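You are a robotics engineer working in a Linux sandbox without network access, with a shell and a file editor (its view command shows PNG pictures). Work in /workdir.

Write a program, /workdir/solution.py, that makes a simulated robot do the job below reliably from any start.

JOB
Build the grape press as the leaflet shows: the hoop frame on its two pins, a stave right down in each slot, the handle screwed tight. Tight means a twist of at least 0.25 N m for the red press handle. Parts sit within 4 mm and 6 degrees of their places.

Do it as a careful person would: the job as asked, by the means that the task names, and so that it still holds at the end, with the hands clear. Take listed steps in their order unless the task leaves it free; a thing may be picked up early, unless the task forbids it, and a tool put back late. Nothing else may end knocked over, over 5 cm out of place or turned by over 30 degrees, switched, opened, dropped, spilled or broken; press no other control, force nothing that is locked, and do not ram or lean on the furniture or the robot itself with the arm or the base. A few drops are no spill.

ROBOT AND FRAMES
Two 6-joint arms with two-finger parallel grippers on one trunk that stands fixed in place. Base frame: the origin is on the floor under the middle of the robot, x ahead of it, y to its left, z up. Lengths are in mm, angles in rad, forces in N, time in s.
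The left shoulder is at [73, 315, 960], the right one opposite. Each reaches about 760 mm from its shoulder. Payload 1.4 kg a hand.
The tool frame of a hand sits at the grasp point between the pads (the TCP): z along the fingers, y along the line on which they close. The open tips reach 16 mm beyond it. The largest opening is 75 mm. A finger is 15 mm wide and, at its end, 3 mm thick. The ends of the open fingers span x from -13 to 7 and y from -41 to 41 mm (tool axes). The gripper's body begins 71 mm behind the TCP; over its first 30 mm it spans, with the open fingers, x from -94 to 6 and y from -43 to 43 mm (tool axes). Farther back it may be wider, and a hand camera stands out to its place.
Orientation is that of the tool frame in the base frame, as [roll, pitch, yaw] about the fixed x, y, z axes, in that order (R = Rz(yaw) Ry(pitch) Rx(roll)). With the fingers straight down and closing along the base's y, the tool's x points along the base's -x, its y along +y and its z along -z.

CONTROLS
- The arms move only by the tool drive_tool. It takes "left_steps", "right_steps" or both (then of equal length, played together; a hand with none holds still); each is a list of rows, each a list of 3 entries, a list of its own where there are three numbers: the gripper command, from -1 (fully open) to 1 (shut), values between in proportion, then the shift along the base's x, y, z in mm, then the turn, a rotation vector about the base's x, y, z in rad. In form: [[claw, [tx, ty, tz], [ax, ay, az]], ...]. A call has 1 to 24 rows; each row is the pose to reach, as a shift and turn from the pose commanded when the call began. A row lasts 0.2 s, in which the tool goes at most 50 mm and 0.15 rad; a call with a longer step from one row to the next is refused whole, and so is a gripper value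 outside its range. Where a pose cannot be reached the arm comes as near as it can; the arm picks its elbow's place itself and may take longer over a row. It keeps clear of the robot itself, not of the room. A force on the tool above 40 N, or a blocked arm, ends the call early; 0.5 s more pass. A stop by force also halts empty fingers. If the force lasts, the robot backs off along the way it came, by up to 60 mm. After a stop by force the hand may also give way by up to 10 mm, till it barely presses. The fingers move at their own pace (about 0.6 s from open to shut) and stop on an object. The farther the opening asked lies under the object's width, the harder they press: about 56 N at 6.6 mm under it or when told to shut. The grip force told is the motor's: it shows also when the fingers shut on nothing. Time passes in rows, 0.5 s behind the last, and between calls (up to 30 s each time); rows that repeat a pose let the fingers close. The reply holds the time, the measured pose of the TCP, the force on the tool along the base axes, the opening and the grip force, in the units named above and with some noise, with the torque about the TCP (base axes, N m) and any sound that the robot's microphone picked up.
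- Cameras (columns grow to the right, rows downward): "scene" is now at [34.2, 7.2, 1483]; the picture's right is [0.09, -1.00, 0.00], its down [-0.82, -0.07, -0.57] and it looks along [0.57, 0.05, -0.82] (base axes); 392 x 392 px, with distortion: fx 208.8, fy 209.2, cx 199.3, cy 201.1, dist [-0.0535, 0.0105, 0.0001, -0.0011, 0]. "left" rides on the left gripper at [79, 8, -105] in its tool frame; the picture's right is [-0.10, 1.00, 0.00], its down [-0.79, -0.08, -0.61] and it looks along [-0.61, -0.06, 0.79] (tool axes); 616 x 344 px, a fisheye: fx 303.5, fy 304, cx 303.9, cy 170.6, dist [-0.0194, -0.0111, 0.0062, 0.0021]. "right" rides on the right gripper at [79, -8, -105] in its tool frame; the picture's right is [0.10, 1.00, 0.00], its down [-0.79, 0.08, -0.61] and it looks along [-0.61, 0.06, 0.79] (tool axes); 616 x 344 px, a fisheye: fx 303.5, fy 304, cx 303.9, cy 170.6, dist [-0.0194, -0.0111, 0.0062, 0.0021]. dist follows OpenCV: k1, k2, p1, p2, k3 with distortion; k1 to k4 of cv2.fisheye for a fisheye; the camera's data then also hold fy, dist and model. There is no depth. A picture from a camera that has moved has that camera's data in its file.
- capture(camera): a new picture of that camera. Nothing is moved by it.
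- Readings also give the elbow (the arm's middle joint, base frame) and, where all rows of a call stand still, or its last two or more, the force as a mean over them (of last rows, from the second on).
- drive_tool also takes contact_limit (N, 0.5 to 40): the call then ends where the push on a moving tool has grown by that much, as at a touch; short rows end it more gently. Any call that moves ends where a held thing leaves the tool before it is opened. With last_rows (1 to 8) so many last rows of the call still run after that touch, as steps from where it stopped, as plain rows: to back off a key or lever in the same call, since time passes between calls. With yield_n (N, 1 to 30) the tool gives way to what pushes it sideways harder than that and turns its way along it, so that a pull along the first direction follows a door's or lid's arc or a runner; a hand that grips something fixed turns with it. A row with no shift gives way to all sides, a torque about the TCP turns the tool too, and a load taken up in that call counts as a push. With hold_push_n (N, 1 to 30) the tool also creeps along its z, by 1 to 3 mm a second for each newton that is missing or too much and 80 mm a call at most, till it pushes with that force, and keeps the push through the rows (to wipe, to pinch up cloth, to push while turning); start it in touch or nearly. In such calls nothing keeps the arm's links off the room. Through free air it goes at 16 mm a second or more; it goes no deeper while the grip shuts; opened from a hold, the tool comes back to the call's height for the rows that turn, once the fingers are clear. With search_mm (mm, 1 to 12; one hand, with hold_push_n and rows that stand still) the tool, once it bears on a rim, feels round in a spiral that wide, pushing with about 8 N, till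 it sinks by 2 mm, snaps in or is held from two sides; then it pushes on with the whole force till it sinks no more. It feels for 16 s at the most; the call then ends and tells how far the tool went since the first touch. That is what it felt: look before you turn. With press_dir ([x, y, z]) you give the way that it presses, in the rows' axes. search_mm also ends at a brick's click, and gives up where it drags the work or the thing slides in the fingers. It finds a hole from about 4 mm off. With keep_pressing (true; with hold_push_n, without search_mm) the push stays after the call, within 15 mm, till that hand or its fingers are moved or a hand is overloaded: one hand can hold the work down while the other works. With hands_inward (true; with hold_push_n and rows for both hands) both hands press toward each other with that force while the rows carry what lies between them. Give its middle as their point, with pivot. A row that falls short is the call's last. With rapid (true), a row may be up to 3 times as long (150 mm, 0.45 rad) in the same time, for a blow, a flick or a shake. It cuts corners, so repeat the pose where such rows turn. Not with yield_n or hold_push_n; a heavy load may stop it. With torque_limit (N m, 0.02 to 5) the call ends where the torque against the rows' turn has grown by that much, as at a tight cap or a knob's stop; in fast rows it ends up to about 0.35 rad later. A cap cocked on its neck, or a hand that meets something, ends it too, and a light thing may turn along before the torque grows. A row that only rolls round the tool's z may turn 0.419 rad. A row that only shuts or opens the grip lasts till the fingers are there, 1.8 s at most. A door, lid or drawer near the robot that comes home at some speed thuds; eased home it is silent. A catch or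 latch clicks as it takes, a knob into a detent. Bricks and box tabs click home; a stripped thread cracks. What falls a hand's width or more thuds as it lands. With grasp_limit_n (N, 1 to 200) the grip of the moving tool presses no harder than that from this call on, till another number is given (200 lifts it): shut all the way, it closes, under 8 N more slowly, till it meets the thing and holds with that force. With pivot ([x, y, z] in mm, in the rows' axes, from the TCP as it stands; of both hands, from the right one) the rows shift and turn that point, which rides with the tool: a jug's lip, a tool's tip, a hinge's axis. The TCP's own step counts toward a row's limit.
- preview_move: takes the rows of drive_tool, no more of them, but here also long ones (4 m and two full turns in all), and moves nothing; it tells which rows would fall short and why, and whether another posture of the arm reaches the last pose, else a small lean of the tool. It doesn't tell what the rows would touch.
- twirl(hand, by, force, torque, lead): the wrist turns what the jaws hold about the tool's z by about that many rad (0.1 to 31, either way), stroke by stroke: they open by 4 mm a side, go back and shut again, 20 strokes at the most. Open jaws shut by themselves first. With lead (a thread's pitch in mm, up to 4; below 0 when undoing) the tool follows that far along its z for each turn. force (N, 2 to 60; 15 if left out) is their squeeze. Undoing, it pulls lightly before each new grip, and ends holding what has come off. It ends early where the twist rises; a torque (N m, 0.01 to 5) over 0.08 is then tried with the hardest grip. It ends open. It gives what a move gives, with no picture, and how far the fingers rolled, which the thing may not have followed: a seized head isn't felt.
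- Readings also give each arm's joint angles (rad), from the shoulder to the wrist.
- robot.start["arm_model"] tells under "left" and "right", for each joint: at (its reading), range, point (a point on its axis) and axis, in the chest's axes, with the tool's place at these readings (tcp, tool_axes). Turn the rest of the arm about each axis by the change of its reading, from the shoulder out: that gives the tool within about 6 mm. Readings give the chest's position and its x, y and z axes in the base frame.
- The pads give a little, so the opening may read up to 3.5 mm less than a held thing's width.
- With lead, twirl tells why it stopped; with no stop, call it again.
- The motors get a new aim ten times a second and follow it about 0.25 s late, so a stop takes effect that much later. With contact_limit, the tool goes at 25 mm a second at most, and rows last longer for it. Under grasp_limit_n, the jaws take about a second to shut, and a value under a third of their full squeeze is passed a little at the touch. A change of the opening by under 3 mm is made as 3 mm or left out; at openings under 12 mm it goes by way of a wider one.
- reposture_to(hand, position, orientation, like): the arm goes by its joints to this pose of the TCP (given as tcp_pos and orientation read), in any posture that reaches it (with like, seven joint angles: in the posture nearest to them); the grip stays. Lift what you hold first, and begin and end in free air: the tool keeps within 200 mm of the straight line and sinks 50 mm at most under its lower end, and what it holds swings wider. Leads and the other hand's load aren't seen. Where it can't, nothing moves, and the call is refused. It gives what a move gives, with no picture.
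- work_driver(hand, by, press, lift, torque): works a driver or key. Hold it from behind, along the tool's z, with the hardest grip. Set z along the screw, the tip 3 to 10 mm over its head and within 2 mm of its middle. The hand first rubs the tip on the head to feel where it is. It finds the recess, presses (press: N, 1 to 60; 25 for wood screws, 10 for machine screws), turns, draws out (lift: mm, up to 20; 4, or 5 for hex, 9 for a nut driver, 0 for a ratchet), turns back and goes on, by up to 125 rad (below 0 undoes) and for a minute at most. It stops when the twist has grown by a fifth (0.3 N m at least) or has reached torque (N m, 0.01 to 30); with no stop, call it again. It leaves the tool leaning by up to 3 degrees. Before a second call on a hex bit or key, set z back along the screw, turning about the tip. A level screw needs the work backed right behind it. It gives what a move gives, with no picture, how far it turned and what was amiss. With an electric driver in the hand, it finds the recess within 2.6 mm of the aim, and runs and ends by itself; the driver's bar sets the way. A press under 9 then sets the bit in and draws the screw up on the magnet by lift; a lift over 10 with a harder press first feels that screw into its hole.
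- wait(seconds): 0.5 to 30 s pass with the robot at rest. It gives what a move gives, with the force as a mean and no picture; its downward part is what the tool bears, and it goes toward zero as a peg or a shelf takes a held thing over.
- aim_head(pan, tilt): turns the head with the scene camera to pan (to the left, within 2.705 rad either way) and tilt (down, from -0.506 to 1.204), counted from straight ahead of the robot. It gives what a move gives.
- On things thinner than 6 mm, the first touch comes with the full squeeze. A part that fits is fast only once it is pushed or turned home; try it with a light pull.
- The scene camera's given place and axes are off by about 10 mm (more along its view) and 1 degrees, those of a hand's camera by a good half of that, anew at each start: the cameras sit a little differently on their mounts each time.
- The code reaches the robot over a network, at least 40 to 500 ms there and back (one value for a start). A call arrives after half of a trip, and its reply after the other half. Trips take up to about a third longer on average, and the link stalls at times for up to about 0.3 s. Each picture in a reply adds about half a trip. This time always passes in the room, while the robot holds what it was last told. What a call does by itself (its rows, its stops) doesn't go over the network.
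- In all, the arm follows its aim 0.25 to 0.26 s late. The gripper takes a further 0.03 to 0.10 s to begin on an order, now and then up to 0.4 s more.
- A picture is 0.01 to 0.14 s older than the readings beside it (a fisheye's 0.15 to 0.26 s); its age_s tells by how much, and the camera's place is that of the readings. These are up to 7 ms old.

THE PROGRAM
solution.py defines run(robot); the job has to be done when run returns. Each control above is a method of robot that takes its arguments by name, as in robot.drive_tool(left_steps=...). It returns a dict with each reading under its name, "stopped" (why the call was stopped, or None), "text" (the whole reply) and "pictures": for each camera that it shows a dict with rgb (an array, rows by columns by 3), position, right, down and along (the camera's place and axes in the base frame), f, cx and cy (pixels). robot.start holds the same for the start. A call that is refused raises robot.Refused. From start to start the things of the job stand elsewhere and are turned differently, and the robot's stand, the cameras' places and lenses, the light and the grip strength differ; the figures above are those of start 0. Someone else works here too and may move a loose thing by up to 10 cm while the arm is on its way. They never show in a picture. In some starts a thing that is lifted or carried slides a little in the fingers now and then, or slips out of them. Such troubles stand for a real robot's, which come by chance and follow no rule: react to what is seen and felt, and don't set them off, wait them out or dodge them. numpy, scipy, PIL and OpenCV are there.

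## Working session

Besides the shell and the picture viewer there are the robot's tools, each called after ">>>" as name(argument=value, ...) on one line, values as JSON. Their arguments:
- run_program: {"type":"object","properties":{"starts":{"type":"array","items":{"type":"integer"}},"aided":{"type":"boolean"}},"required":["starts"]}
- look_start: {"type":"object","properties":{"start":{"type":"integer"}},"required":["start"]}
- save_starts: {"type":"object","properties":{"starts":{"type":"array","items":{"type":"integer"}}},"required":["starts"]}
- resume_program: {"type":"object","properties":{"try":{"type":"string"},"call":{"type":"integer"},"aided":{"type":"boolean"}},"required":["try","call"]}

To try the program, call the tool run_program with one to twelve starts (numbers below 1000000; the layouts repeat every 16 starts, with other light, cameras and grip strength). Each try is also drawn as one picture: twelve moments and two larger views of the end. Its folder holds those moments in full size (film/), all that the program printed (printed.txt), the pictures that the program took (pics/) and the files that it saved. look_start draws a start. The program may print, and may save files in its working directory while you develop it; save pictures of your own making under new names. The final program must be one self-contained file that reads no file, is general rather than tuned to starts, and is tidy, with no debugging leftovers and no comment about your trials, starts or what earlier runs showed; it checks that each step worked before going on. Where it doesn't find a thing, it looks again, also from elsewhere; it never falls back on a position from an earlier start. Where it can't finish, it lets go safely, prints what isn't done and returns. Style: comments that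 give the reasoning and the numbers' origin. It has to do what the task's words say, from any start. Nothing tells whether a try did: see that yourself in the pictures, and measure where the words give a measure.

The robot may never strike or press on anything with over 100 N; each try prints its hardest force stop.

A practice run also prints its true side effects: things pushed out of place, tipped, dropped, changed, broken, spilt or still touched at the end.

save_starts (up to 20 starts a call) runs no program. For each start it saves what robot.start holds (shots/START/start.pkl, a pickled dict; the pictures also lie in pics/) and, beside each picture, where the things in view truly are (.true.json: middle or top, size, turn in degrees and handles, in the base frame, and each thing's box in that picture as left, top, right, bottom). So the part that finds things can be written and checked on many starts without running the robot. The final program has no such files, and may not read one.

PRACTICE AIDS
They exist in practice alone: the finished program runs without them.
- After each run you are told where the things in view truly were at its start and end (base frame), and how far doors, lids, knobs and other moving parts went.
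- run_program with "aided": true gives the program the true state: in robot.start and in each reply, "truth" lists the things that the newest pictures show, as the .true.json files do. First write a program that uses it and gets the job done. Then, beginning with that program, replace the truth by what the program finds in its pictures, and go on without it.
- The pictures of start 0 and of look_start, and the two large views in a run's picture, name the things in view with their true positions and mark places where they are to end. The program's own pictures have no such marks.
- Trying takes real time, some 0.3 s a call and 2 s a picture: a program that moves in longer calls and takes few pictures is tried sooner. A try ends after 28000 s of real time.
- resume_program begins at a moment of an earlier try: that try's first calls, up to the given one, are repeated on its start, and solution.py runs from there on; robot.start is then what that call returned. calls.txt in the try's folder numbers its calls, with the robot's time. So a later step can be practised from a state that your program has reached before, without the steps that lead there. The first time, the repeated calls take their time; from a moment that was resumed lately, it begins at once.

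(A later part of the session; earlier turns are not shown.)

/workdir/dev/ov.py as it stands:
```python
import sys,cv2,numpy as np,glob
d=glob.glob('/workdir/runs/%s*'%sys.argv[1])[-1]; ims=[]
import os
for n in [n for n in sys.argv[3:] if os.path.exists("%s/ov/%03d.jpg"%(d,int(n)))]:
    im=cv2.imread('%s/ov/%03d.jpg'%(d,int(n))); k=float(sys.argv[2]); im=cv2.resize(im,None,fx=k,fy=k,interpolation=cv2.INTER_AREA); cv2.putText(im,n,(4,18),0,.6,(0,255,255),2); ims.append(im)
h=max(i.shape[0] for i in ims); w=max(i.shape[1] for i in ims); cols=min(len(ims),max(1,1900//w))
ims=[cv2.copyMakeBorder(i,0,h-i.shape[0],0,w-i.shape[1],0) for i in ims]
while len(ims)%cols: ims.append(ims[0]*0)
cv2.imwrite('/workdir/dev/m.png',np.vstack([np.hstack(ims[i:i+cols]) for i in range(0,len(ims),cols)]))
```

```bash
cd /workdir; python dev/ov.py 064_start221 1.5 159 160 161 162; ls runs/064_start221/film; grep -n "=====\|PRINT" runs/064_start221/log.txt | tail -20
```

```text
00_0s.png
01_62s.png
02_102s.png
03_174s.png
04_278s.png
05_396s.png
06_616s.png
07_805s.png
08_975s.png
09_1160s.png
10_1313s.png
11_1467s.png
283: 565.7 c284 ===== 11 stave 3
309: 615.6 c309 ===== 12 stave 4
335: 666.5 c334 ===== 13 stave 5
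361: 723.9 c362 ===== 14 stave 6
381: 775.3 c386 ===== 15 stave 7
401: 816.3 c406 ===== 16 stave 8
421: 852.4 c425 ===== 17 stave 9
441: 889.3 c444 ===== 18 stave 10
453: 912.2 c455 PRINT stave 10: stopped in row 13 (left hand): the held thing left the tool; the commanded pose is now the measured one
490:1006.6 c499 ===== 19 stave 11
510:1050.0 c522 ===== 20 stave 12
511:1050.0 c522 PRINT stave 12: no stave is to be found
541:1121.8 c548 PRINT stave 12: no grip gets a lying stave to its place
555:1172.9 c557 PRINT stave 12: no grip gets a lying stave to its place
569:1224.1 c566 PRINT stave 12: no grip gets a lying stave to its place
583:1275.3 c575 PRINT stave 12: no grip gets a lying stave to its place
597:1326.4 c584 PRINT stave 12: no grip gets a lying stave to its place
611:1377.6 c593 PRINT stave 12: no grip gets a lying stave to its place
625:1428.7 c602 PRINT stave 12: no grip gets a lying stave to its place
632:1466.5 c605 ===== FAIL
```

View /workdir/dev/m.png

```text
read_image /workdir/dev/m.png failed: ret.returncode=1, ret.stderr=b'convert: the picture is 1848x4704 pixels; each side may be at most 4096\n'
```

```bash
cd /workdir; cat src/f_plan.py
```

```text
# ----------------------------------------------------------------------------------------------
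# Choosing a grip
# ----------------------------------------------------------------------------------------------

# A way to hold a part: the fingers' heading and the pinched spot in the part's frame, the height of the
# fingertips' lowest corner, the part's width there, the opening with which to come and go, and what speaks against it.
Hold = namedtuple('Hold', 'heading x y tips width opening cost', defaults=[0.0])


def frame_hold(angle, way):
    """By the side of the upper hoop at this angle, the fingers heading that way along it (degrees). If it can be helped,
    that is a side without a post, and the inner finger doesn't lean over an end of the top block."""
    post = 3.4 * (angle % 90 == 0)
    cost = 3.0 if (angle, way) in ((30, 90), (150, -90)) else post
    return Hold(np.radians(angle + way), *((SLOT_AT + post / 2) * toward(np.radians(angle))[:2]), 63.0, 16.0 + post, 28.0 + post, cost)


HOLDS = {'strainer': [Hold(0.0, 0.0, 0.0, 7.0, 31.6, 50.0)],
         'board': [Hold(0.0, 0.0, 0.0, 18.5, 40.0, 58.0)],
         'block': [Hold(0.0, x, 0.0, 5.0, 34.0, 48.0, 0.01 * abs(x)) for x in (0.0, -24.0)],
         'collar': [Hold(0.0, 0.0, 0.0, 8.0, 36.8, 56.0)],
         'handle': [Hold(heading, 0.0, 0.0, 7.0, 31.0, 47.0) for heading in (0.0, -0.45, 0.45)],
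         'stave': [Hold(0.0, 0.0, 0.0, 98.0, STAVE_THICKNESS, 20.0), Hold(np.pi / 2, 0.0, 0.0, 98.0, STAVE_WIDTH, 35.0)],
         'frame': [frame_hold(angle, way) for angle in range(0, 180, 30) for way in (-90, 90)],
         'lying stave': [Hold(heading, x, 0.0, 2.5, STAVE_WIDTH, 40.0, 0.01 * (40.0 - x)) for heading in (0.0, np.pi) for x in (40.0, 20.0, 0.0)],
         'upturned collar': [Hold(heading, 0.0, 0.0, 11.0, 40.0, 56.0) for heading in (0.0, np.pi)],  # both by the wide rim
         'lying collar': [Hold(heading, -10.0, 0.0, 11.0, 40.0, 56.0) for heading in (0.0, np.pi)],
         'upturned handle': [Hold(heading, 0.0, 0.0, 16.5, 31.0, 47.0) for heading in (0.0, np.pi)],  # both by the foot, closing along the rods
         'lying handle': [Hold(heading, x, 0.0, 11.0, 31.0, 47.0) for heading, x in ((0.0, -14.0), (np.pi, -11.5))]}
# The base is only slid, by a side of its spout or by its wall.
WALLS = ([Hold(np.pi / 2, side * SPOUT_SIDE, -126.0, PAN_FLOOR + 3.0, 3.0, 18.0) for side in (-1, 1)]
         + [Hold(angle + way * np.pi / 2, *((PAN_RADIUS - 2.0) * toward(angle)[:2]), PAN_FLOOR + 3.0, 4.0, 20.0)
            for angle in np.radians(np.arange(-70, 251, 10)) for way in (-1, 1)])
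ANY_WAY, BOTH_WAYS = yaws(12, 360), yaws(180, 360)
ALIKE = {'strainer': ANY_WAY, 'board': ANY_WAY, 'collar': ANY_WAY,  # the turns that leave a part looking the same
         'block': BOTH_WAYS, 'handle': BOTH_WAYS, 'stave': BOTH_WAYS, 'frame': BOTH_WAYS,
         'lying stave': BOTH_WAYS, 'upturned collar': ANY_WAY, 'lying collar': (0.0,), 'upturned handle': BOTH_WAYS, 'lying handle': (0.0,)}
# For dragging a part: the radius and the height of its flat top, and those of its hub.
PLATES = {'strainer': (56.0, 3.4), 'board': (56.0, 15.4)}
HUBS = {'strainer': (15.8, 22.0), 'board': (20.0, 30.0), 'collar': (15.6, 22.0), 'handle': (HANDLE_HUB, 25.7)}
TILTS = np.radians([0, 10, 18, 25, 31, 37, 42, 47, 52, 57, 62, 67])
# Leaning fingers reach farther, but their camera sees less of what is under them. A little lean is best; after
# two setbacks in a row others are preferred, so that a grip that fails isn't repeated for ever.
LEANS = (0.2, 0.2, -0.2, 0.5, 0.0, 0.35, 0.2, 0.6)

# A part's place: its pose on a parent (None for the table); the height over it at which the part is still in
# free air; the greatest height from which it may be let go; the turns that are equally right; by how much the
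# fingers may open there; and the pose within it of a part that is to be tipped over.
Place = namedtuple('Place', 'parent local entry slack turns play tipped', defaults=[OPEN, np.eye(4)])
Grip = namedtuple('Grip', 'arm hold G turn place_turn')  # G is the tool's pose in the part's frame


def pose_of(place):
    return place.local if place.parent is None else place.parent.T @ place.local


def pockets(rack):
    return [Place(rack, pocket, 34.0, 0.0, BOTH_WAYS) for pocket in POCKETS]


def slots(base):
    return [Place(base, upright(*(SLOT_AT * toward(angle))[:2], PAN_FLOOR, angle + np.pi / 2), FRAME_TOP + 9.0, 36.0, BOTH_WAYS)
            for angle in yaws(30, 360)]


def tool_on(hold, tilt, sideways=0.0):
    R = rot_z(hold.heading) @ rot_x(sideways) @ tool_axes(0.0, tilt)
    lowest = TIPS * [-1.0 if tilt < 0.0 else 1.0, 1.0, 1.0]
    return pose(R, [hold.x, hold.y, hold.tips - (R @ (lowest - PINCH))[2]] - R @ PINCH)


def tips_at(point, heading, tilt, roll=0.0):
    R = tool_axes(heading, tilt) @ rot_z(roll)
    return pose(R, point - R @ (TIPS * [np.cos(roll), 1.0, 1.0]))


def awkwardness(arm, poses):
    """How badly the worst of the poses suits the arm; infinite if one is out of reach."""
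    worst = 0.0
    for T in poses:
        if leeway(joints_for(arm.side, T)) < -0.25:
            return np.inf
        q = arm.solve(T, 2)
        if leeway(q) < 0.02:
            return np.inf
        worst = max(worst, 1.2 * ramp(leeway(q), 0.4, 0.0) ** 2 + 0.25 * q[4] ** 2 + 0.08 * q[5] ** 2)
    return worst


def best_turn(room, T, turns, G, lifts, opening):
    """Of the equivalent turns, the one at which the hand does best at all the lifts over the pose: (cost, turn)."""
    options = []
    for turn in turns:
        poses = [shifted(spun(T, turn) @ G, lift * UP) for lift in lifts]
        options.append((awkwardness(room.arm, poses), turn, poses))
    best = (np.inf, 0.0)
    for cost, turn, poses in sorted(options, key=lambda option: option[0]):
        if cost < best[0]:
            gap = min(room.gap(T, opening) for T in poses)
            if gap > 1.0:
                best = min(best, (cost + 0.8 * ramp(gap, 6.0, 1.0), turn))
    return best


def choose_grip(world, arms, part, place, where=None):
    """The best Grip for taking the part (at where, if not where it is) and for putting it in its place; or None.
    Without a place, taking it is enough."""
    best, least = None, np.inf
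    rise = [STAVE_LENGTH + 5.0] * (part.kind == 'stave')  # a stave must go straight up till it is over the others
    # The two flattest tilts serve only for far staves, and to lay a far frame nearer.
    flat = rise or (part.kind == 'frame' and (place is None or place.parent is None))
    back = () if rise else TILTS[1:3] if part.kind == part.name else TILTS[1:7]  # a fallen part takes a wide swing
    tilts = (*(TILTS if flat else TILTS[:-2]), *np.negative(back))
    steep = 3.0 * (part.kind == 'frame')  # under 18 degrees a finger reaches past its side of the hoop, and the grip may be askew
    for arm in arms:
        room = Room(world, arm, ignore=[part, *world.arms])  # the other arm will have made way
        for tilt, hold in itertools.product(tilts, HOLDS[part.kind]):
            G, cost = tool_on(hold, tilt), 1.5 * (tilt - world.lean) ** 2 + hold.cost + steep * (tilt < TILTS[2])
            turn = place_turn = 0.0
            if cost < least:
                more, turn = best_turn(room, part.T if where is None else where, ALIKE[part.kind], G, (0.0, 25.0, 55.0, *rise), hold.opening)
                cost += more
            if cost < least and place is not None:
                lifts = (place.slack, (place.slack + place.entry) / 2, place.entry, *rise)
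                more, place_turn = best_turn(room, pose_of(place), place.turns, place.tipped @ G, lifts, hold.opening)
                cost += more
            if cost < least:
                best, least = Grip(arm, hold, G, turn, place_turn), cost
    return best


def choose_touch(world, options, width, ignore=()):
    """The best way to put the fingertips on something. Each option is a cost, the tool's pose at the touch, and
    the shift that it is to make from there. Returns the arm, the pose and the shift; or None."""
    best, least = None, np.inf
    for arm in world.arms:
        room = Room(world, arm, ignore=[*ignore, *world.arms])
        for cost, T, shift in sorted(options, key=lambda option: option[0]):
            poses = [T, shifted(T, 20.0 * UP), shifted(T, 45.0 * UP), shifted(T, shift / 2), shifted(T, shift)]
            cost += awkwardness(arm, poses) if cost < least else 0.0
            if cost < least:
                gap = min(room.gap(P, width) for P in poses[:3])
                if gap > 1.5 and cost + 0.8 * ramp(gap, 6.0, 1.5) < least:
                    best, least = (arm, T, shift), cost + 0.8 * ramp(gap, 6.0, 1.5)
    return best


def drag_poses(part, outward, shift):
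    """Poses of shut fingers, with their costs, from which they can draw a part along by the shift.

    Up to a tilt of 42 degrees their pads meet its top and hold there. Beyond that they slide, and must reach
    over an edge instead; with the hand rolled on its side they reach the farthest."""
    heading, spots, hooks = bearing(-shift), [], []
    if part.kind == 'block':
        # Drawn by one end, a block also swings into line with the arm.
        spots = [(0.04 * abs(y), apply(part.T, [x, y, 18.0])) for x in (-38.0, 38.0) for y in (-9.0, 0.0, 9.0)]
        across = abs(np.sin(heading - part.yaw))
        hooks = [apply(part.T, [x, 0.0, 12.0]) + (17.0 / across + 11.0) * toward(heading) for x in (-28.0, 28.0) if across > 0.87]
    else:
        hooks = [part.at + (HUBS[part.kind][0] + 11.0) * toward(heading) + (HUBS[part.kind][1] - 6.0) * UP]
    if part.kind in PLATES:
        radius, z = PLATES[part.kind]
        spots = [(cost, part.at - (radius - inset) * toward(outward) + z * UP) for cost, inset in ((0.0, 18.0), (0.3, 12.0), (0.7, 8.0))]
    return ([(cost + 0.5 * tilt - 0.01 * (point - part.at) @ unit(shift), tips_at(point, outward + swing, tilt))
             for cost, point in spots for swing in (0.0, -0.35, 0.35) for tilt in TILTS[3:7]]
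            + [(0.8 + tilt + abs(swing) - 0.01 * (point - part.at) @ toward(outward + np.pi), tips_at(point, heading + swing, tilt, roll))
               for point in hooks for swing in (0.0, -0.25, 0.25) for tilt in TILTS[4:] for roll in (0.0, -np.pi / 2, np.pi / 2)])


def in_the_way(world, body, shifts, margin=12.0):
    """For each other thing on the table, whether the body would come within the margin of it when slid by each of the shifts."""
    hits = {}
    for other in world.standing():
        if other is not body:
            touching = other.footprint()[:, None] - body.footprint()  # the shifts at which the two overlap
            gaps = -depth_in(touching, np.linspace(0.0, 1.0, 9)[:, None, None] * shifts)
            hits[other] = gaps.min(0) < min(margin, gaps[0, 0] - 0.5)
    return hits
```

```bash
cd /workdir; cat src/h_job.py
```

```text
# ----------------------------------------------------------------------------------------------
# The job
# ----------------------------------------------------------------------------------------------

BLOCKS = [(86.0, 0.0), (104.0, np.pi / 2), (122.0, 0.0)]  # heights and yaws: each part lies on the one before, the blocks crosswise
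HANDLE_Z = 162.0  # the top of the collar
# Where a fingertip presses on a part that isn't down: how far from its middle, and how high.
PRESS_AT = {'strainer': (24.0, 3.4), 'board': (28.0, 15.4), 'block': (20.0, 18.0), 'collar': (13.0, 22.0), 'frame': (74.0, FRAME_TOP)}
# The job allows 4 mm and 6 degrees. Parts are put right from the first of these figures on, and refused beyond the second.
HIGH, ASKEW = (3.0, 4.0), (0.055, 0.075)
CRANK = np.array([-2.0, 0.0, 2.0])  # the spot of the shut fingers that bears on the handle's rod; nearer the tips they ride over it
CRANK_AT = 42.0  # from the spindle: between the hub and the ball


def misfit(part, place):
    """By how much a part stands higher than its place, leans, and is turned."""
    off = inv(place.local) @ part.local
    return off[2, 3], np.linalg.norm(off[:2, 2]), wrap(bearing(off[:3, 0]), np.pi)


class Job(Mover):

    @property
    def base(self):
        return self.world.one('base')

    def survey(self):
        """Finds all parts with the head's camera, and sets each arm's camera right against them."""
        world = self.world
        for arm in self.arms:
            self.park(arm)
        world.discover(world.survey_view())
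        for base, arm in itertools.product(world.all('base'), self.arms):
            self.back = base.at @ toward(world.ahead) + 20.0
            for _ in self.inspect(arm, base.at + 40.0 * UP, (380.0, 450.0, 520.0)):
                view, seen = world.look(arm, base)
                if base in seen:
                    world.discover(view)
                    break
        self.search()
        self.back = self.base.at @ toward(world.ahead) + 20.0
        self.top = np.concatenate([hull(world.table(surely=True))] + [body.footprint() for body in world.standing()])

    def best_shift(self):
        """Where to slide the base, and the small parts that lie in that way.

        The arm that takes the staves must reach all slots, which it does well up to 500 mm from the spindle and
        hardly at 560. The other parts can be handed over if their arm is too far, but that takes time."""
        world, base = self.world, self.base
        shifts = np.r_[np.zeros((1, 3)), np.mgrid[-240.0:240.0:12.0, -240.0:240.0:12.0, 0:1].reshape(3, -1).T]
        spots, far = base.at + shifts, np.linalg.norm(shifts, axis=1)
        stave_arm = self.nearest_arm(world.one('rack').at)
        parts_arm = self.nearest_arm(np.mean([body.at for body in world.standing() if body.kind in SMALL], 0))
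        cost = (2.0 * (np.maximum(stave_arm.distance(spots) - 485.0, 0.0) / 50.0) ** 2 + 1.2 * ramp(parts_arm.distance(spots), 505.0, 600.0)
                + 0.2 * (far > 0.0) + 0.002 * far)
        cost[(depth_in(self.top, spots) < PAN_RADIUS) & (far > 0.0)] = np.inf  # its feet stand under the rim
        hits = in_the_way(world, base, shifts, 20.0)
        best = np.argmin(cost + sum(np.where(hit, 0.25 if other.kind in SMALL else np.inf, 0.0) for other, hit in hits.items()))
        return shifts[best], [other for other, hit in hits.items() if hit[best]]

    def bring_base(self):
        base = self.base
        for _ in range(10):
            shift, blockers = self.best_shift()
            # A pull is good to about 15 mm, so a short one pays only at the end of the reach.
            if np.linalg.norm(shift) < (25.0 if self.nearest_arm(base.at).distance(base.at) < 525.0 else 10.0):
                return
            if blockers:
                swept = hull([base.footprint() + along * shift[:2] + 16.0 * toward(a)[:2] for along in (0, 1) for a in yaws(90, 360)])
                if not (any(self.set_aside(part, None, [swept]) for part in blockers) or any(map(self.drag, blockers))):
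                    raise Setback(f'there is no room for the {blockers[0].kind} that is in the way of the base')
            elif not self.pull(base, base.at + shift):
                raise Setback('the base cannot be pulled nearer')

    def loose(self, kind):
        return [part for part in self.world.all(kind) if part.parent is not self.base]

    def set_upright(self, kind):
        """Gets the parts of the kind that have fallen over on their feet again."""
        for _ in range(6):
            fallen = [part for part in self.loose(kind) if part.kind != kind]
            if not fallen:
                return
            (self.stand_up if kind == 'stave' else self.tip_over)(fallen[0])
        raise Setback(f'the {kind} does not stay upright')

    def install(self, kind, place, order):
        """Brings a part of the kind to the place, unless one is there, and sees to it that it sits right."""
        if self.placed(kind, place) is None:
            if not self.loose(kind):
                raise Setback(f'no {kind} is to be found')
            self.set_upright(kind)
            for body in [self.base] + self.loose(kind):
                if body in self.world.unturned:
                    self.see(self.nearest_arm(body.at), body)
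            self.put(self.fetch(sorted(self.loose(kind), key=order), place), place)
        self.put_right(self.placed(kind, place), place)

    def put_right(self, part, place):
        """Presses down or puts in anew a part that doesn't sit right."""
        if part not in self.world.sure:
            self.expect(part, place, wrap(part.yaw - bearing(pose_of(place)[:3, 0])))
            self.see(self.nearest_arm(part.at), part, hanging=place.entry - 10.0)
        for tries in range(6):
            high, tilt, _ = misfit(part, place)
            if high < HIGH[tries > 0] and tilt < (0.035 if part.kind == 'frame' else 0.07):  # the wide frame leans least
                return
            if tries % 3 < 2:
                self.press_down(part, place)
            elif (grip := self.take(part, place)) is not None:
                self.put(grip, place)
        raise Setback(f'the {part.kind} does not sit right')

    def press_down(self, part, place):
        def options():
            inward = [bearing(arm.axis - part.at) for arm in self.arms]
            if part.kind == 'stave':
                points = [apply(part.T, [0.0, 0.0, STAVE_LENGTH])]
            else:
                points = [apply(part.T, PRESS_AT[part.kind][0] * toward(angle) + PRESS_AT[part.kind][1] * UP) for angle in yaws(180, 360)]
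            return [(tilt, tips_at(point, angle + np.pi + swing, tilt), np.zeros(3))
                    for point in points for angle in inward for swing in (0.0, -0.6, 0.6) for tilt in TILTS[:9]]

        touched = self.touch(part, options, 0.0, ignore=[part])
        if touched is None:
            raise Setback(f'the {part.kind} stands too high and is out of reach')
        arm = touched[0]
        for force in (3.0, 6.0):
            arm.follow([arm.solve(arm.T)] * 3, wrench_of(-force * UP, arm.T[:3, :3] @ TIPS))
        arm.follow([arm.solve(arm.T)] * 2)
        arm.slide(45.0 * UP)
        self.expect(part, place, wrap(part.yaw - bearing(pose_of(place)[:3, 0])))
        self.see(arm, part, hanging=place.entry - 10.0)

    def square(self, place):
        """Turns the block that is in the place about the spindle, by its end. The closing fingers alone take out 0.06 rad."""
        block, holds = self.placed('block', place), [Hold(0.0, x, 0.0, 10.0, 34.0, 45.0) for x in (-30.0, -35.0, -24.0, 29.0)]
        off = misfit(block, place)[2]
        rest = off - np.clip(off, -0.06, 0.06)
        touched = self.touch(self.base, lambda: [(0.5 * tilt, spun(pose_of(place), turn + rest) @ tool_on(hold, tilt), np.zeros(3))
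                                                 for hold in holds for turn in BOTH_WAYS for tilt in TILTS[:-2]], holds[0].opening)
        if touched is None:
            return
        arm = touched[0]
        arm.open_to(holds[0].width - 2.0)
        with contextlib.suppress(Setback):  # at the end of the reach, what has been gained is kept
            if rest:
                arm.swing(self.base.at, -rest)
        arm.open_to(holds[0].opening)
        for carried_along in self.world.all('block'):
            if carried_along.parent is self.base and carried_along.at[2] > block.at[2]:
                self.world.put(carried_along, spun(carried_along.T, -off), self.base, doubt(0.6, 0.5, 0.3, 5.0))
        self.expect(block, place)
        arm.rise(SPINDLE_TOP - 15.0 - place.local[2, 3])

    def on_spindle(self, kind, z, yaw=0.0):
        entry = SPINDLE_TOP + 10.0 - z
        return Place(self.base, upright(0.0, 0.0, z, yaw), entry, min(66.0, entry - 30.0), ALIKE[kind])

    def stack(self, kind, z, yaw=0.0):
        # The part nearest to the base is most in the way.
        self.install(kind, self.on_spindle(kind, z, yaw), lambda part: np.linalg.norm(part.at - self.base.at))

    def turn_of(self, place):
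        """Looks by how much the block in the place has been turned out of it."""
        block, arm = self.placed('block', place), self.nearest_arm(self.base.at)
        self.world.put(block, spun(pose_of(place), misfit(block, place)[2]), self.base, doubt(0.6, 0.5, 0.3, 5.0))
        try:
            self.see(arm, block)
        except Setback:
            self.world.unturned.add(block)
            self.see(arm, block)
        return misfit(block, place)[2]

    def line_up(self, count):
        """Sees that so many blocks lie in line. Fingers pass close by them, and whatever turns one may turn the others."""
        places = [self.on_spindle('block', z, yaw) for z, yaw in BLOCKS[:count]]
        suspect = bool(self.loose('stave'))
        for tries in range(8):
            offs = [0.0] + [self.turn_of(place) for place in places[:0:-1]][::-1]  # from the top down, for each hides the next
            # Walled in by the staves, the lowest shows only when well out of line. It is then sought only if the middle one has turned.
            suspect = suspect or abs(offs[1]) > ASKEW[1]
            if suspect:
                with contextlib.suppress(Setback):
                    offs[0] = self.turn_of(places[0])
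            # The top block has the narrower limit, since the handle may yet turn it by 2 degrees.
            k = next((k for k, off in enumerate(offs) if abs(off) > ASKEW[tries > 0 or k < 2]), None)
            if k is None:
                return
            if (k, count) == (0, 3) and abs(offs[2] - offs[0]) > ASKEW[1]:  # the fingers get down only past a top block that is in line with it
                self.square(places[2]._replace(local=spun(places[2].local, offs[0])))
            else:
                self.square(places[k])
        raise Setback('the blocks do not stay in line')

    def set_block(self, k):
        self.stack('block', *BLOCKS[k])
        self.line_up(k + 1)

    def seat_frame(self):
        self.world.unturned.add(self.base)  # the pins leave little room for an error in its yaw
        self.install('frame', Place(self.base, upright(0.0, 0.0, PAN_FLOOR), SPINDLE_TOP + 11.0 - PAN_FLOOR, 0.0, BOTH_WAYS, 5.5), id)

    def set_stave(self, slot):
        # The staves nearest to the base are kept for last: only they may be within reach of both arms.
        self.install('stave', slots(self.base)[slot], lambda part: -np.linalg.norm(part.at - self.base.at))

    def start_handle(self):
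        """Sets the handle on the spindle's tip and turns it on, pressing lightly, as far as the wrist goes."""
        place = Place(self.base, upright(0.0, 0.0, HANDLE_Z), SPINDLE_TOP + 10.0 - HANDLE_Z, 10.0, ANY_WAY)
        if self.placed('handle', place) is not None:
            return
        self.set_upright('handle')
        grip = self.fetch([self.world.one('handle')], place)
        arm, room = grip.arm, Room(self.world, grip.arm)

        def cost(turn):
            poses = [self.tool_over(grip._replace(place_turn=turn), place, lift) for lift in (8.0, place.entry)]
            return awkwardness(arm, poses) if room.gap(poses[0], grip.hold.opening) > 3.0 else np.inf

        limit = cost(grip.place_turn) + 0.7
        last, first = (list(itertools.takewhile(lambda turn: cost(turn) <= limit, grip.place_turn + way * yaws(5, 65)))[-1] for way in (-1, 1))
        self.enter(grip._replace(place_turn=first), place, 20.0)  # it comes to rest on the thread after 16 mm
        on = shifted(arm.pose_at(arm.aim), -arm.shortfall()[2] * UP)
        about = upright(*self.base.at)
        with contextlib.suppress(Setback):  # once on the thread, it must not be lifted again
            arm.follow([arm.aim] + [arm.solve(spun(about, -turn) @ inv(about) @ on) for turn in np.arange(0.0, first - last, 0.075)], wrench_of(-3.0 * UP))
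            arm.follow([arm.aim])
        here = upright(0.0, 0.0, arm.load.at[2] - TABLE_Z, arm.load.yaw - self.base.yaw)
        self.let_go(grip._replace(place_turn=0.0), place._replace(local=here, entry=0.0))

    def crank_pose(self, arm, angle, z, tilt):
        R = tool_axes(bearing(self.base.at - arm.axis), tilt)
        return pose(R, self.base.at + CRANK_AT * toward(angle) + (z + HANDLE_ARM_Z) * UP - R @ CRANK)

    def crank_angle(self, arm):
        return bearing(apply(arm.T, CRANK) - self.base.at)

    def engage(self):
        """Lowers shut fingers midway between the rods, behind the one that runs away from the arm or to its left.
        Returns the arm, the fingers' angle about the spindle and their tilt."""
        handle, arm = self.world.one('handle'), self.nearest_arm(self.base.at)
        if handle in self.world.unturned:
            self.see(arm, handle)
        z, heading, room = handle.local[2, 3], bearing(self.base.at - arm.axis), Room(self.world, arm, ignore=[handle, *self.arms])
        # At about 40 degrees the hand's body passes over the hub, and its camera over the staves.
        for tilt in np.radians([40, 35, 45, 30, 50, 25]):
            circle = [self.crank_pose(arm, angle, HANDLE_Z, tilt) for angle in yaws(30, 360)]
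            if awkwardness(arm, circle) < 1.0 and min(room.gap(T, 0.0) for T in circle) > 3.0:
                break
        else:
            raise Setback('the fingers cannot go round the spindle')
        angle = heading + 0.2 + (handle.yaw - heading - 0.2) % np.pi + np.pi / 2
        self.travel(arm, self.crank_pose(arm, angle, z + 45.0, tilt), 0.0)
        if arm.slide(-45.0 * UP, insist=2.0)[2] < -5.0:
            arm.slide(45.0 * UP)
            self.world.unturned.add(handle)
            raise Setback('the fingers came down on the handle')
        return arm, angle, tilt

    def engaged(self, arm, z):
        """Whether the fingers are still on the circle on which they bear on a rod of the handle at the height z."""
        spot = apply(arm.T, CRANK) - self.base.at
        return abs(np.hypot(*spot[:2]) - CRANK_AT) < 10.0 and spot[2] - z - HANDLE_ARM_Z < 7.5

    def disengage(self, arm, tilt):
        handle, angle = self.world.one('handle'), self.crank_angle(arm)
        z = handle.local[2, 3]
        arm.follow([arm.solve(self.crank_pose(arm, angle + back, z, tilt)) for back in (0.0, 0.0, 0.2, 0.4)])
        arm.slide(45.0 * UP)
        self.world.unturned.add(handle)
        self.see(arm, handle)

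    def follow_handle(self, arm, z):
        """The rod lies about 0.35 rad ahead of the middle of the fingers that push it."""
        handle = self.world.one('handle')
        self.world.put(handle, upright(*self.base.at[:2], TABLE_Z + z, self.crank_angle(arm) - 0.35), self.base, doubt(0.5, 2.5, 0.7, 12.0))

    def run_down(self):
        """Cranks the handle round with the fingers till it stalls on the collar. The thread's pitch is 2 mm."""
        handle = self.world.one('handle')
        arm, angle, tilt = self.engage()
        heading, z = bearing(self.base.at - arm.axis), handle.local[2, 3]
        for eighth in range(1, 8 * 10):
            angles, z = angle - np.pi / 16 * np.arange(1, 5), max(z - 0.25, HANDLE_Z)
            # 2 N turn the free handle. Pulled toward the arm, the leaning fingers would ride up without a push down.
            forces = [2.0 * toward(a - np.pi / 2) for a in angles]
            arm.follow([arm.solve(self.crank_pose(arm, a, z, tilt)) for a in angles],
                       np.array([wrench_of(f + np.tan(tilt) * min(f @ toward(heading), 0.0) * UP) for f in forces]))
            angle = angles[-1]
            stalled = wrap(self.crank_angle(arm) - angle) > 0.45  # running free, they lag by 0.15 at most
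            if stalled or eighth % 8 == 0:
                self.follow_handle(arm, z)
            if stalled:
                break
            if eighth % 8 == 0:
                self.world.look(arm, handle)
                z = handle.local[2, 3]
        self.disengage(arm, tilt)
        if not stalled or abs(handle.local[2, 3] - HANDLE_Z) > 2.5:
            raise Setback('the handle has not come down on the collar')

    def tighten(self):
        """Pushes the rod with 12 N at 42 mm: twice the twist that is asked for, and too little to slide the base."""
        handle = self.world.one('handle')
        arm, angle, tilt = self.engage()
        angles = angle - np.linspace(0.0, np.pi / 2 - 0.35, 9)
        arm.follow([arm.solve(self.crank_pose(arm, a, HANDLE_Z, tilt)) for a in angles])
        angle = angles[-1]
        forces, before = [3.0, 6.0, 8.0, 10.0, 11.0, 12.0, 12.0, 12.0], np.nan
        while forces and self.engaged(arm, HANDLE_Z):
            force = forces.pop(0)
            arm.follow([arm.solve(self.crank_pose(arm, angle, HANDLE_Z, tilt))] * 2, wrench_of(force * toward(angle - 0.35 - np.pi / 2)))
            before, angle = angle, self.crank_angle(arm)
        held = self.engaged(arm, HANDLE_Z) and abs(wrap(angle - before)) < 0.08
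        self.follow_handle(arm, HANDLE_Z)
        self.disengage(arm, tilt)
        if not held or abs(handle.local[2, 3] - HANDLE_Z) > 2.5:
            raise Setback('the handle did not stand up to the push')

    def screw_tight(self):
        self.run_down()
        self.tighten()

    def steps(self):
        return ([('survey', self.survey, ()), ('base', self.bring_base, ()),
                 ('strainer', self.stack, ('strainer', 34.0)), ('board', self.stack, ('board', 56.0))]
                + [(f'block {k + 1}', self.set_block, (k,)) for k in range(3)]
                + [('frame', self.seat_frame, ()), ('blocks in line', self.line_up, (3,))]
                + [(f'stave {k + 1}', self.set_stave, (k,)) for k in range(12)]
                + [('blocks in line', self.line_up, (3,)), ('collar', self.stack, ('collar', 140.0)), ('handle', self.start_handle, ()),
                   ('handle tight', self.screw_tight, ())])

    def withdraw(self):
        for arm in self.arms:
            if arm not in self.parked:
                self.free_hand(arm)
        for arm in self.arms:
            self.park(arm)

    def recover(self):
        """Frees the hands, and finds anew what is not where it was."""
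        world, world.wanted = self.world, LOOSE
        self.withdraw()
        view, seen = world.look(None)
        world.sure -= {body for body in world.standing() if body not in seen}
        world.discover(view)
        self.search()
        self.seek_staves(pockets(world.one('rack')))
        self.seek_staves(slots(self.base))
        if not self.loose('stave'):  # one that has fallen on the table is best seen and reached when the rack is empty
            world.wanted = LOOSE + ('stave',) * len(POCKETS)
            world.discover(view)
            self.search()

    def attempt(self, name, step, arguments):
        """Does a step, with a fresh start after each setback. Returns whether it is done."""
        for tries, lean in enumerate(LEANS):
            self.world.lean = lean
            try:
                if tries and self.top is not None:
                    self.recover()
                step(*arguments)
                return True
            except Setback as setback:
                print(f'{name}: {setback}')
        return False


def run(robot):
    job = Job(robot)
    steps = job.steps()
    left = [name for name, _, _ in itertools.dropwhile(lambda step: job.attempt(*step), steps)]
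    try:
        job.withdraw()
    except Setback as setback:
        print(f'withdrawing: {setback}')
    print('Not done: ' + ', '.join(left) if left else 'The press is built.')
```

```bash
cd /workdir; cat dev/ov.py; python dev/ov.py 064_start221 1 159 160 161 162
```

```text
import sys,cv2,numpy as np,glob
d=glob.glob('/workdir/runs/%s*'%sys.argv[1])[-1]; ims=[]
import os
for n in [n for n in sys.argv[3:] if os.path.exists("%s/ov/%03d.jpg"%(d,int(n)))]:
    im=cv2.imread('%s/ov/%03d.jpg'%(d,int(n))); k=float(sys.argv[2]); im=cv2.resize(im,None,fx=k,fy=k,interpolation=cv2.INTER_AREA); cv2.putText(im,n,(4,18),0,.6,(0,255,255),2); ims.append(im)
h=max(i.shape[0] for i in ims); w=max(i.shape[1] for i in ims); cols=min(len(ims),max(1,1900//w))
ims=[cv2.copyMakeBorder(i,0,h-i.shape[0],0,w-i.shape[1],0) for i in ims]
while len(ims)%cols: ims.append(ims[0]*0)
cv2.imwrite('/workdir/dev/m.png',np.vstack([np.hstack(ims[i:i+cols]) for i in range(0,len(ims),cols)]))
```

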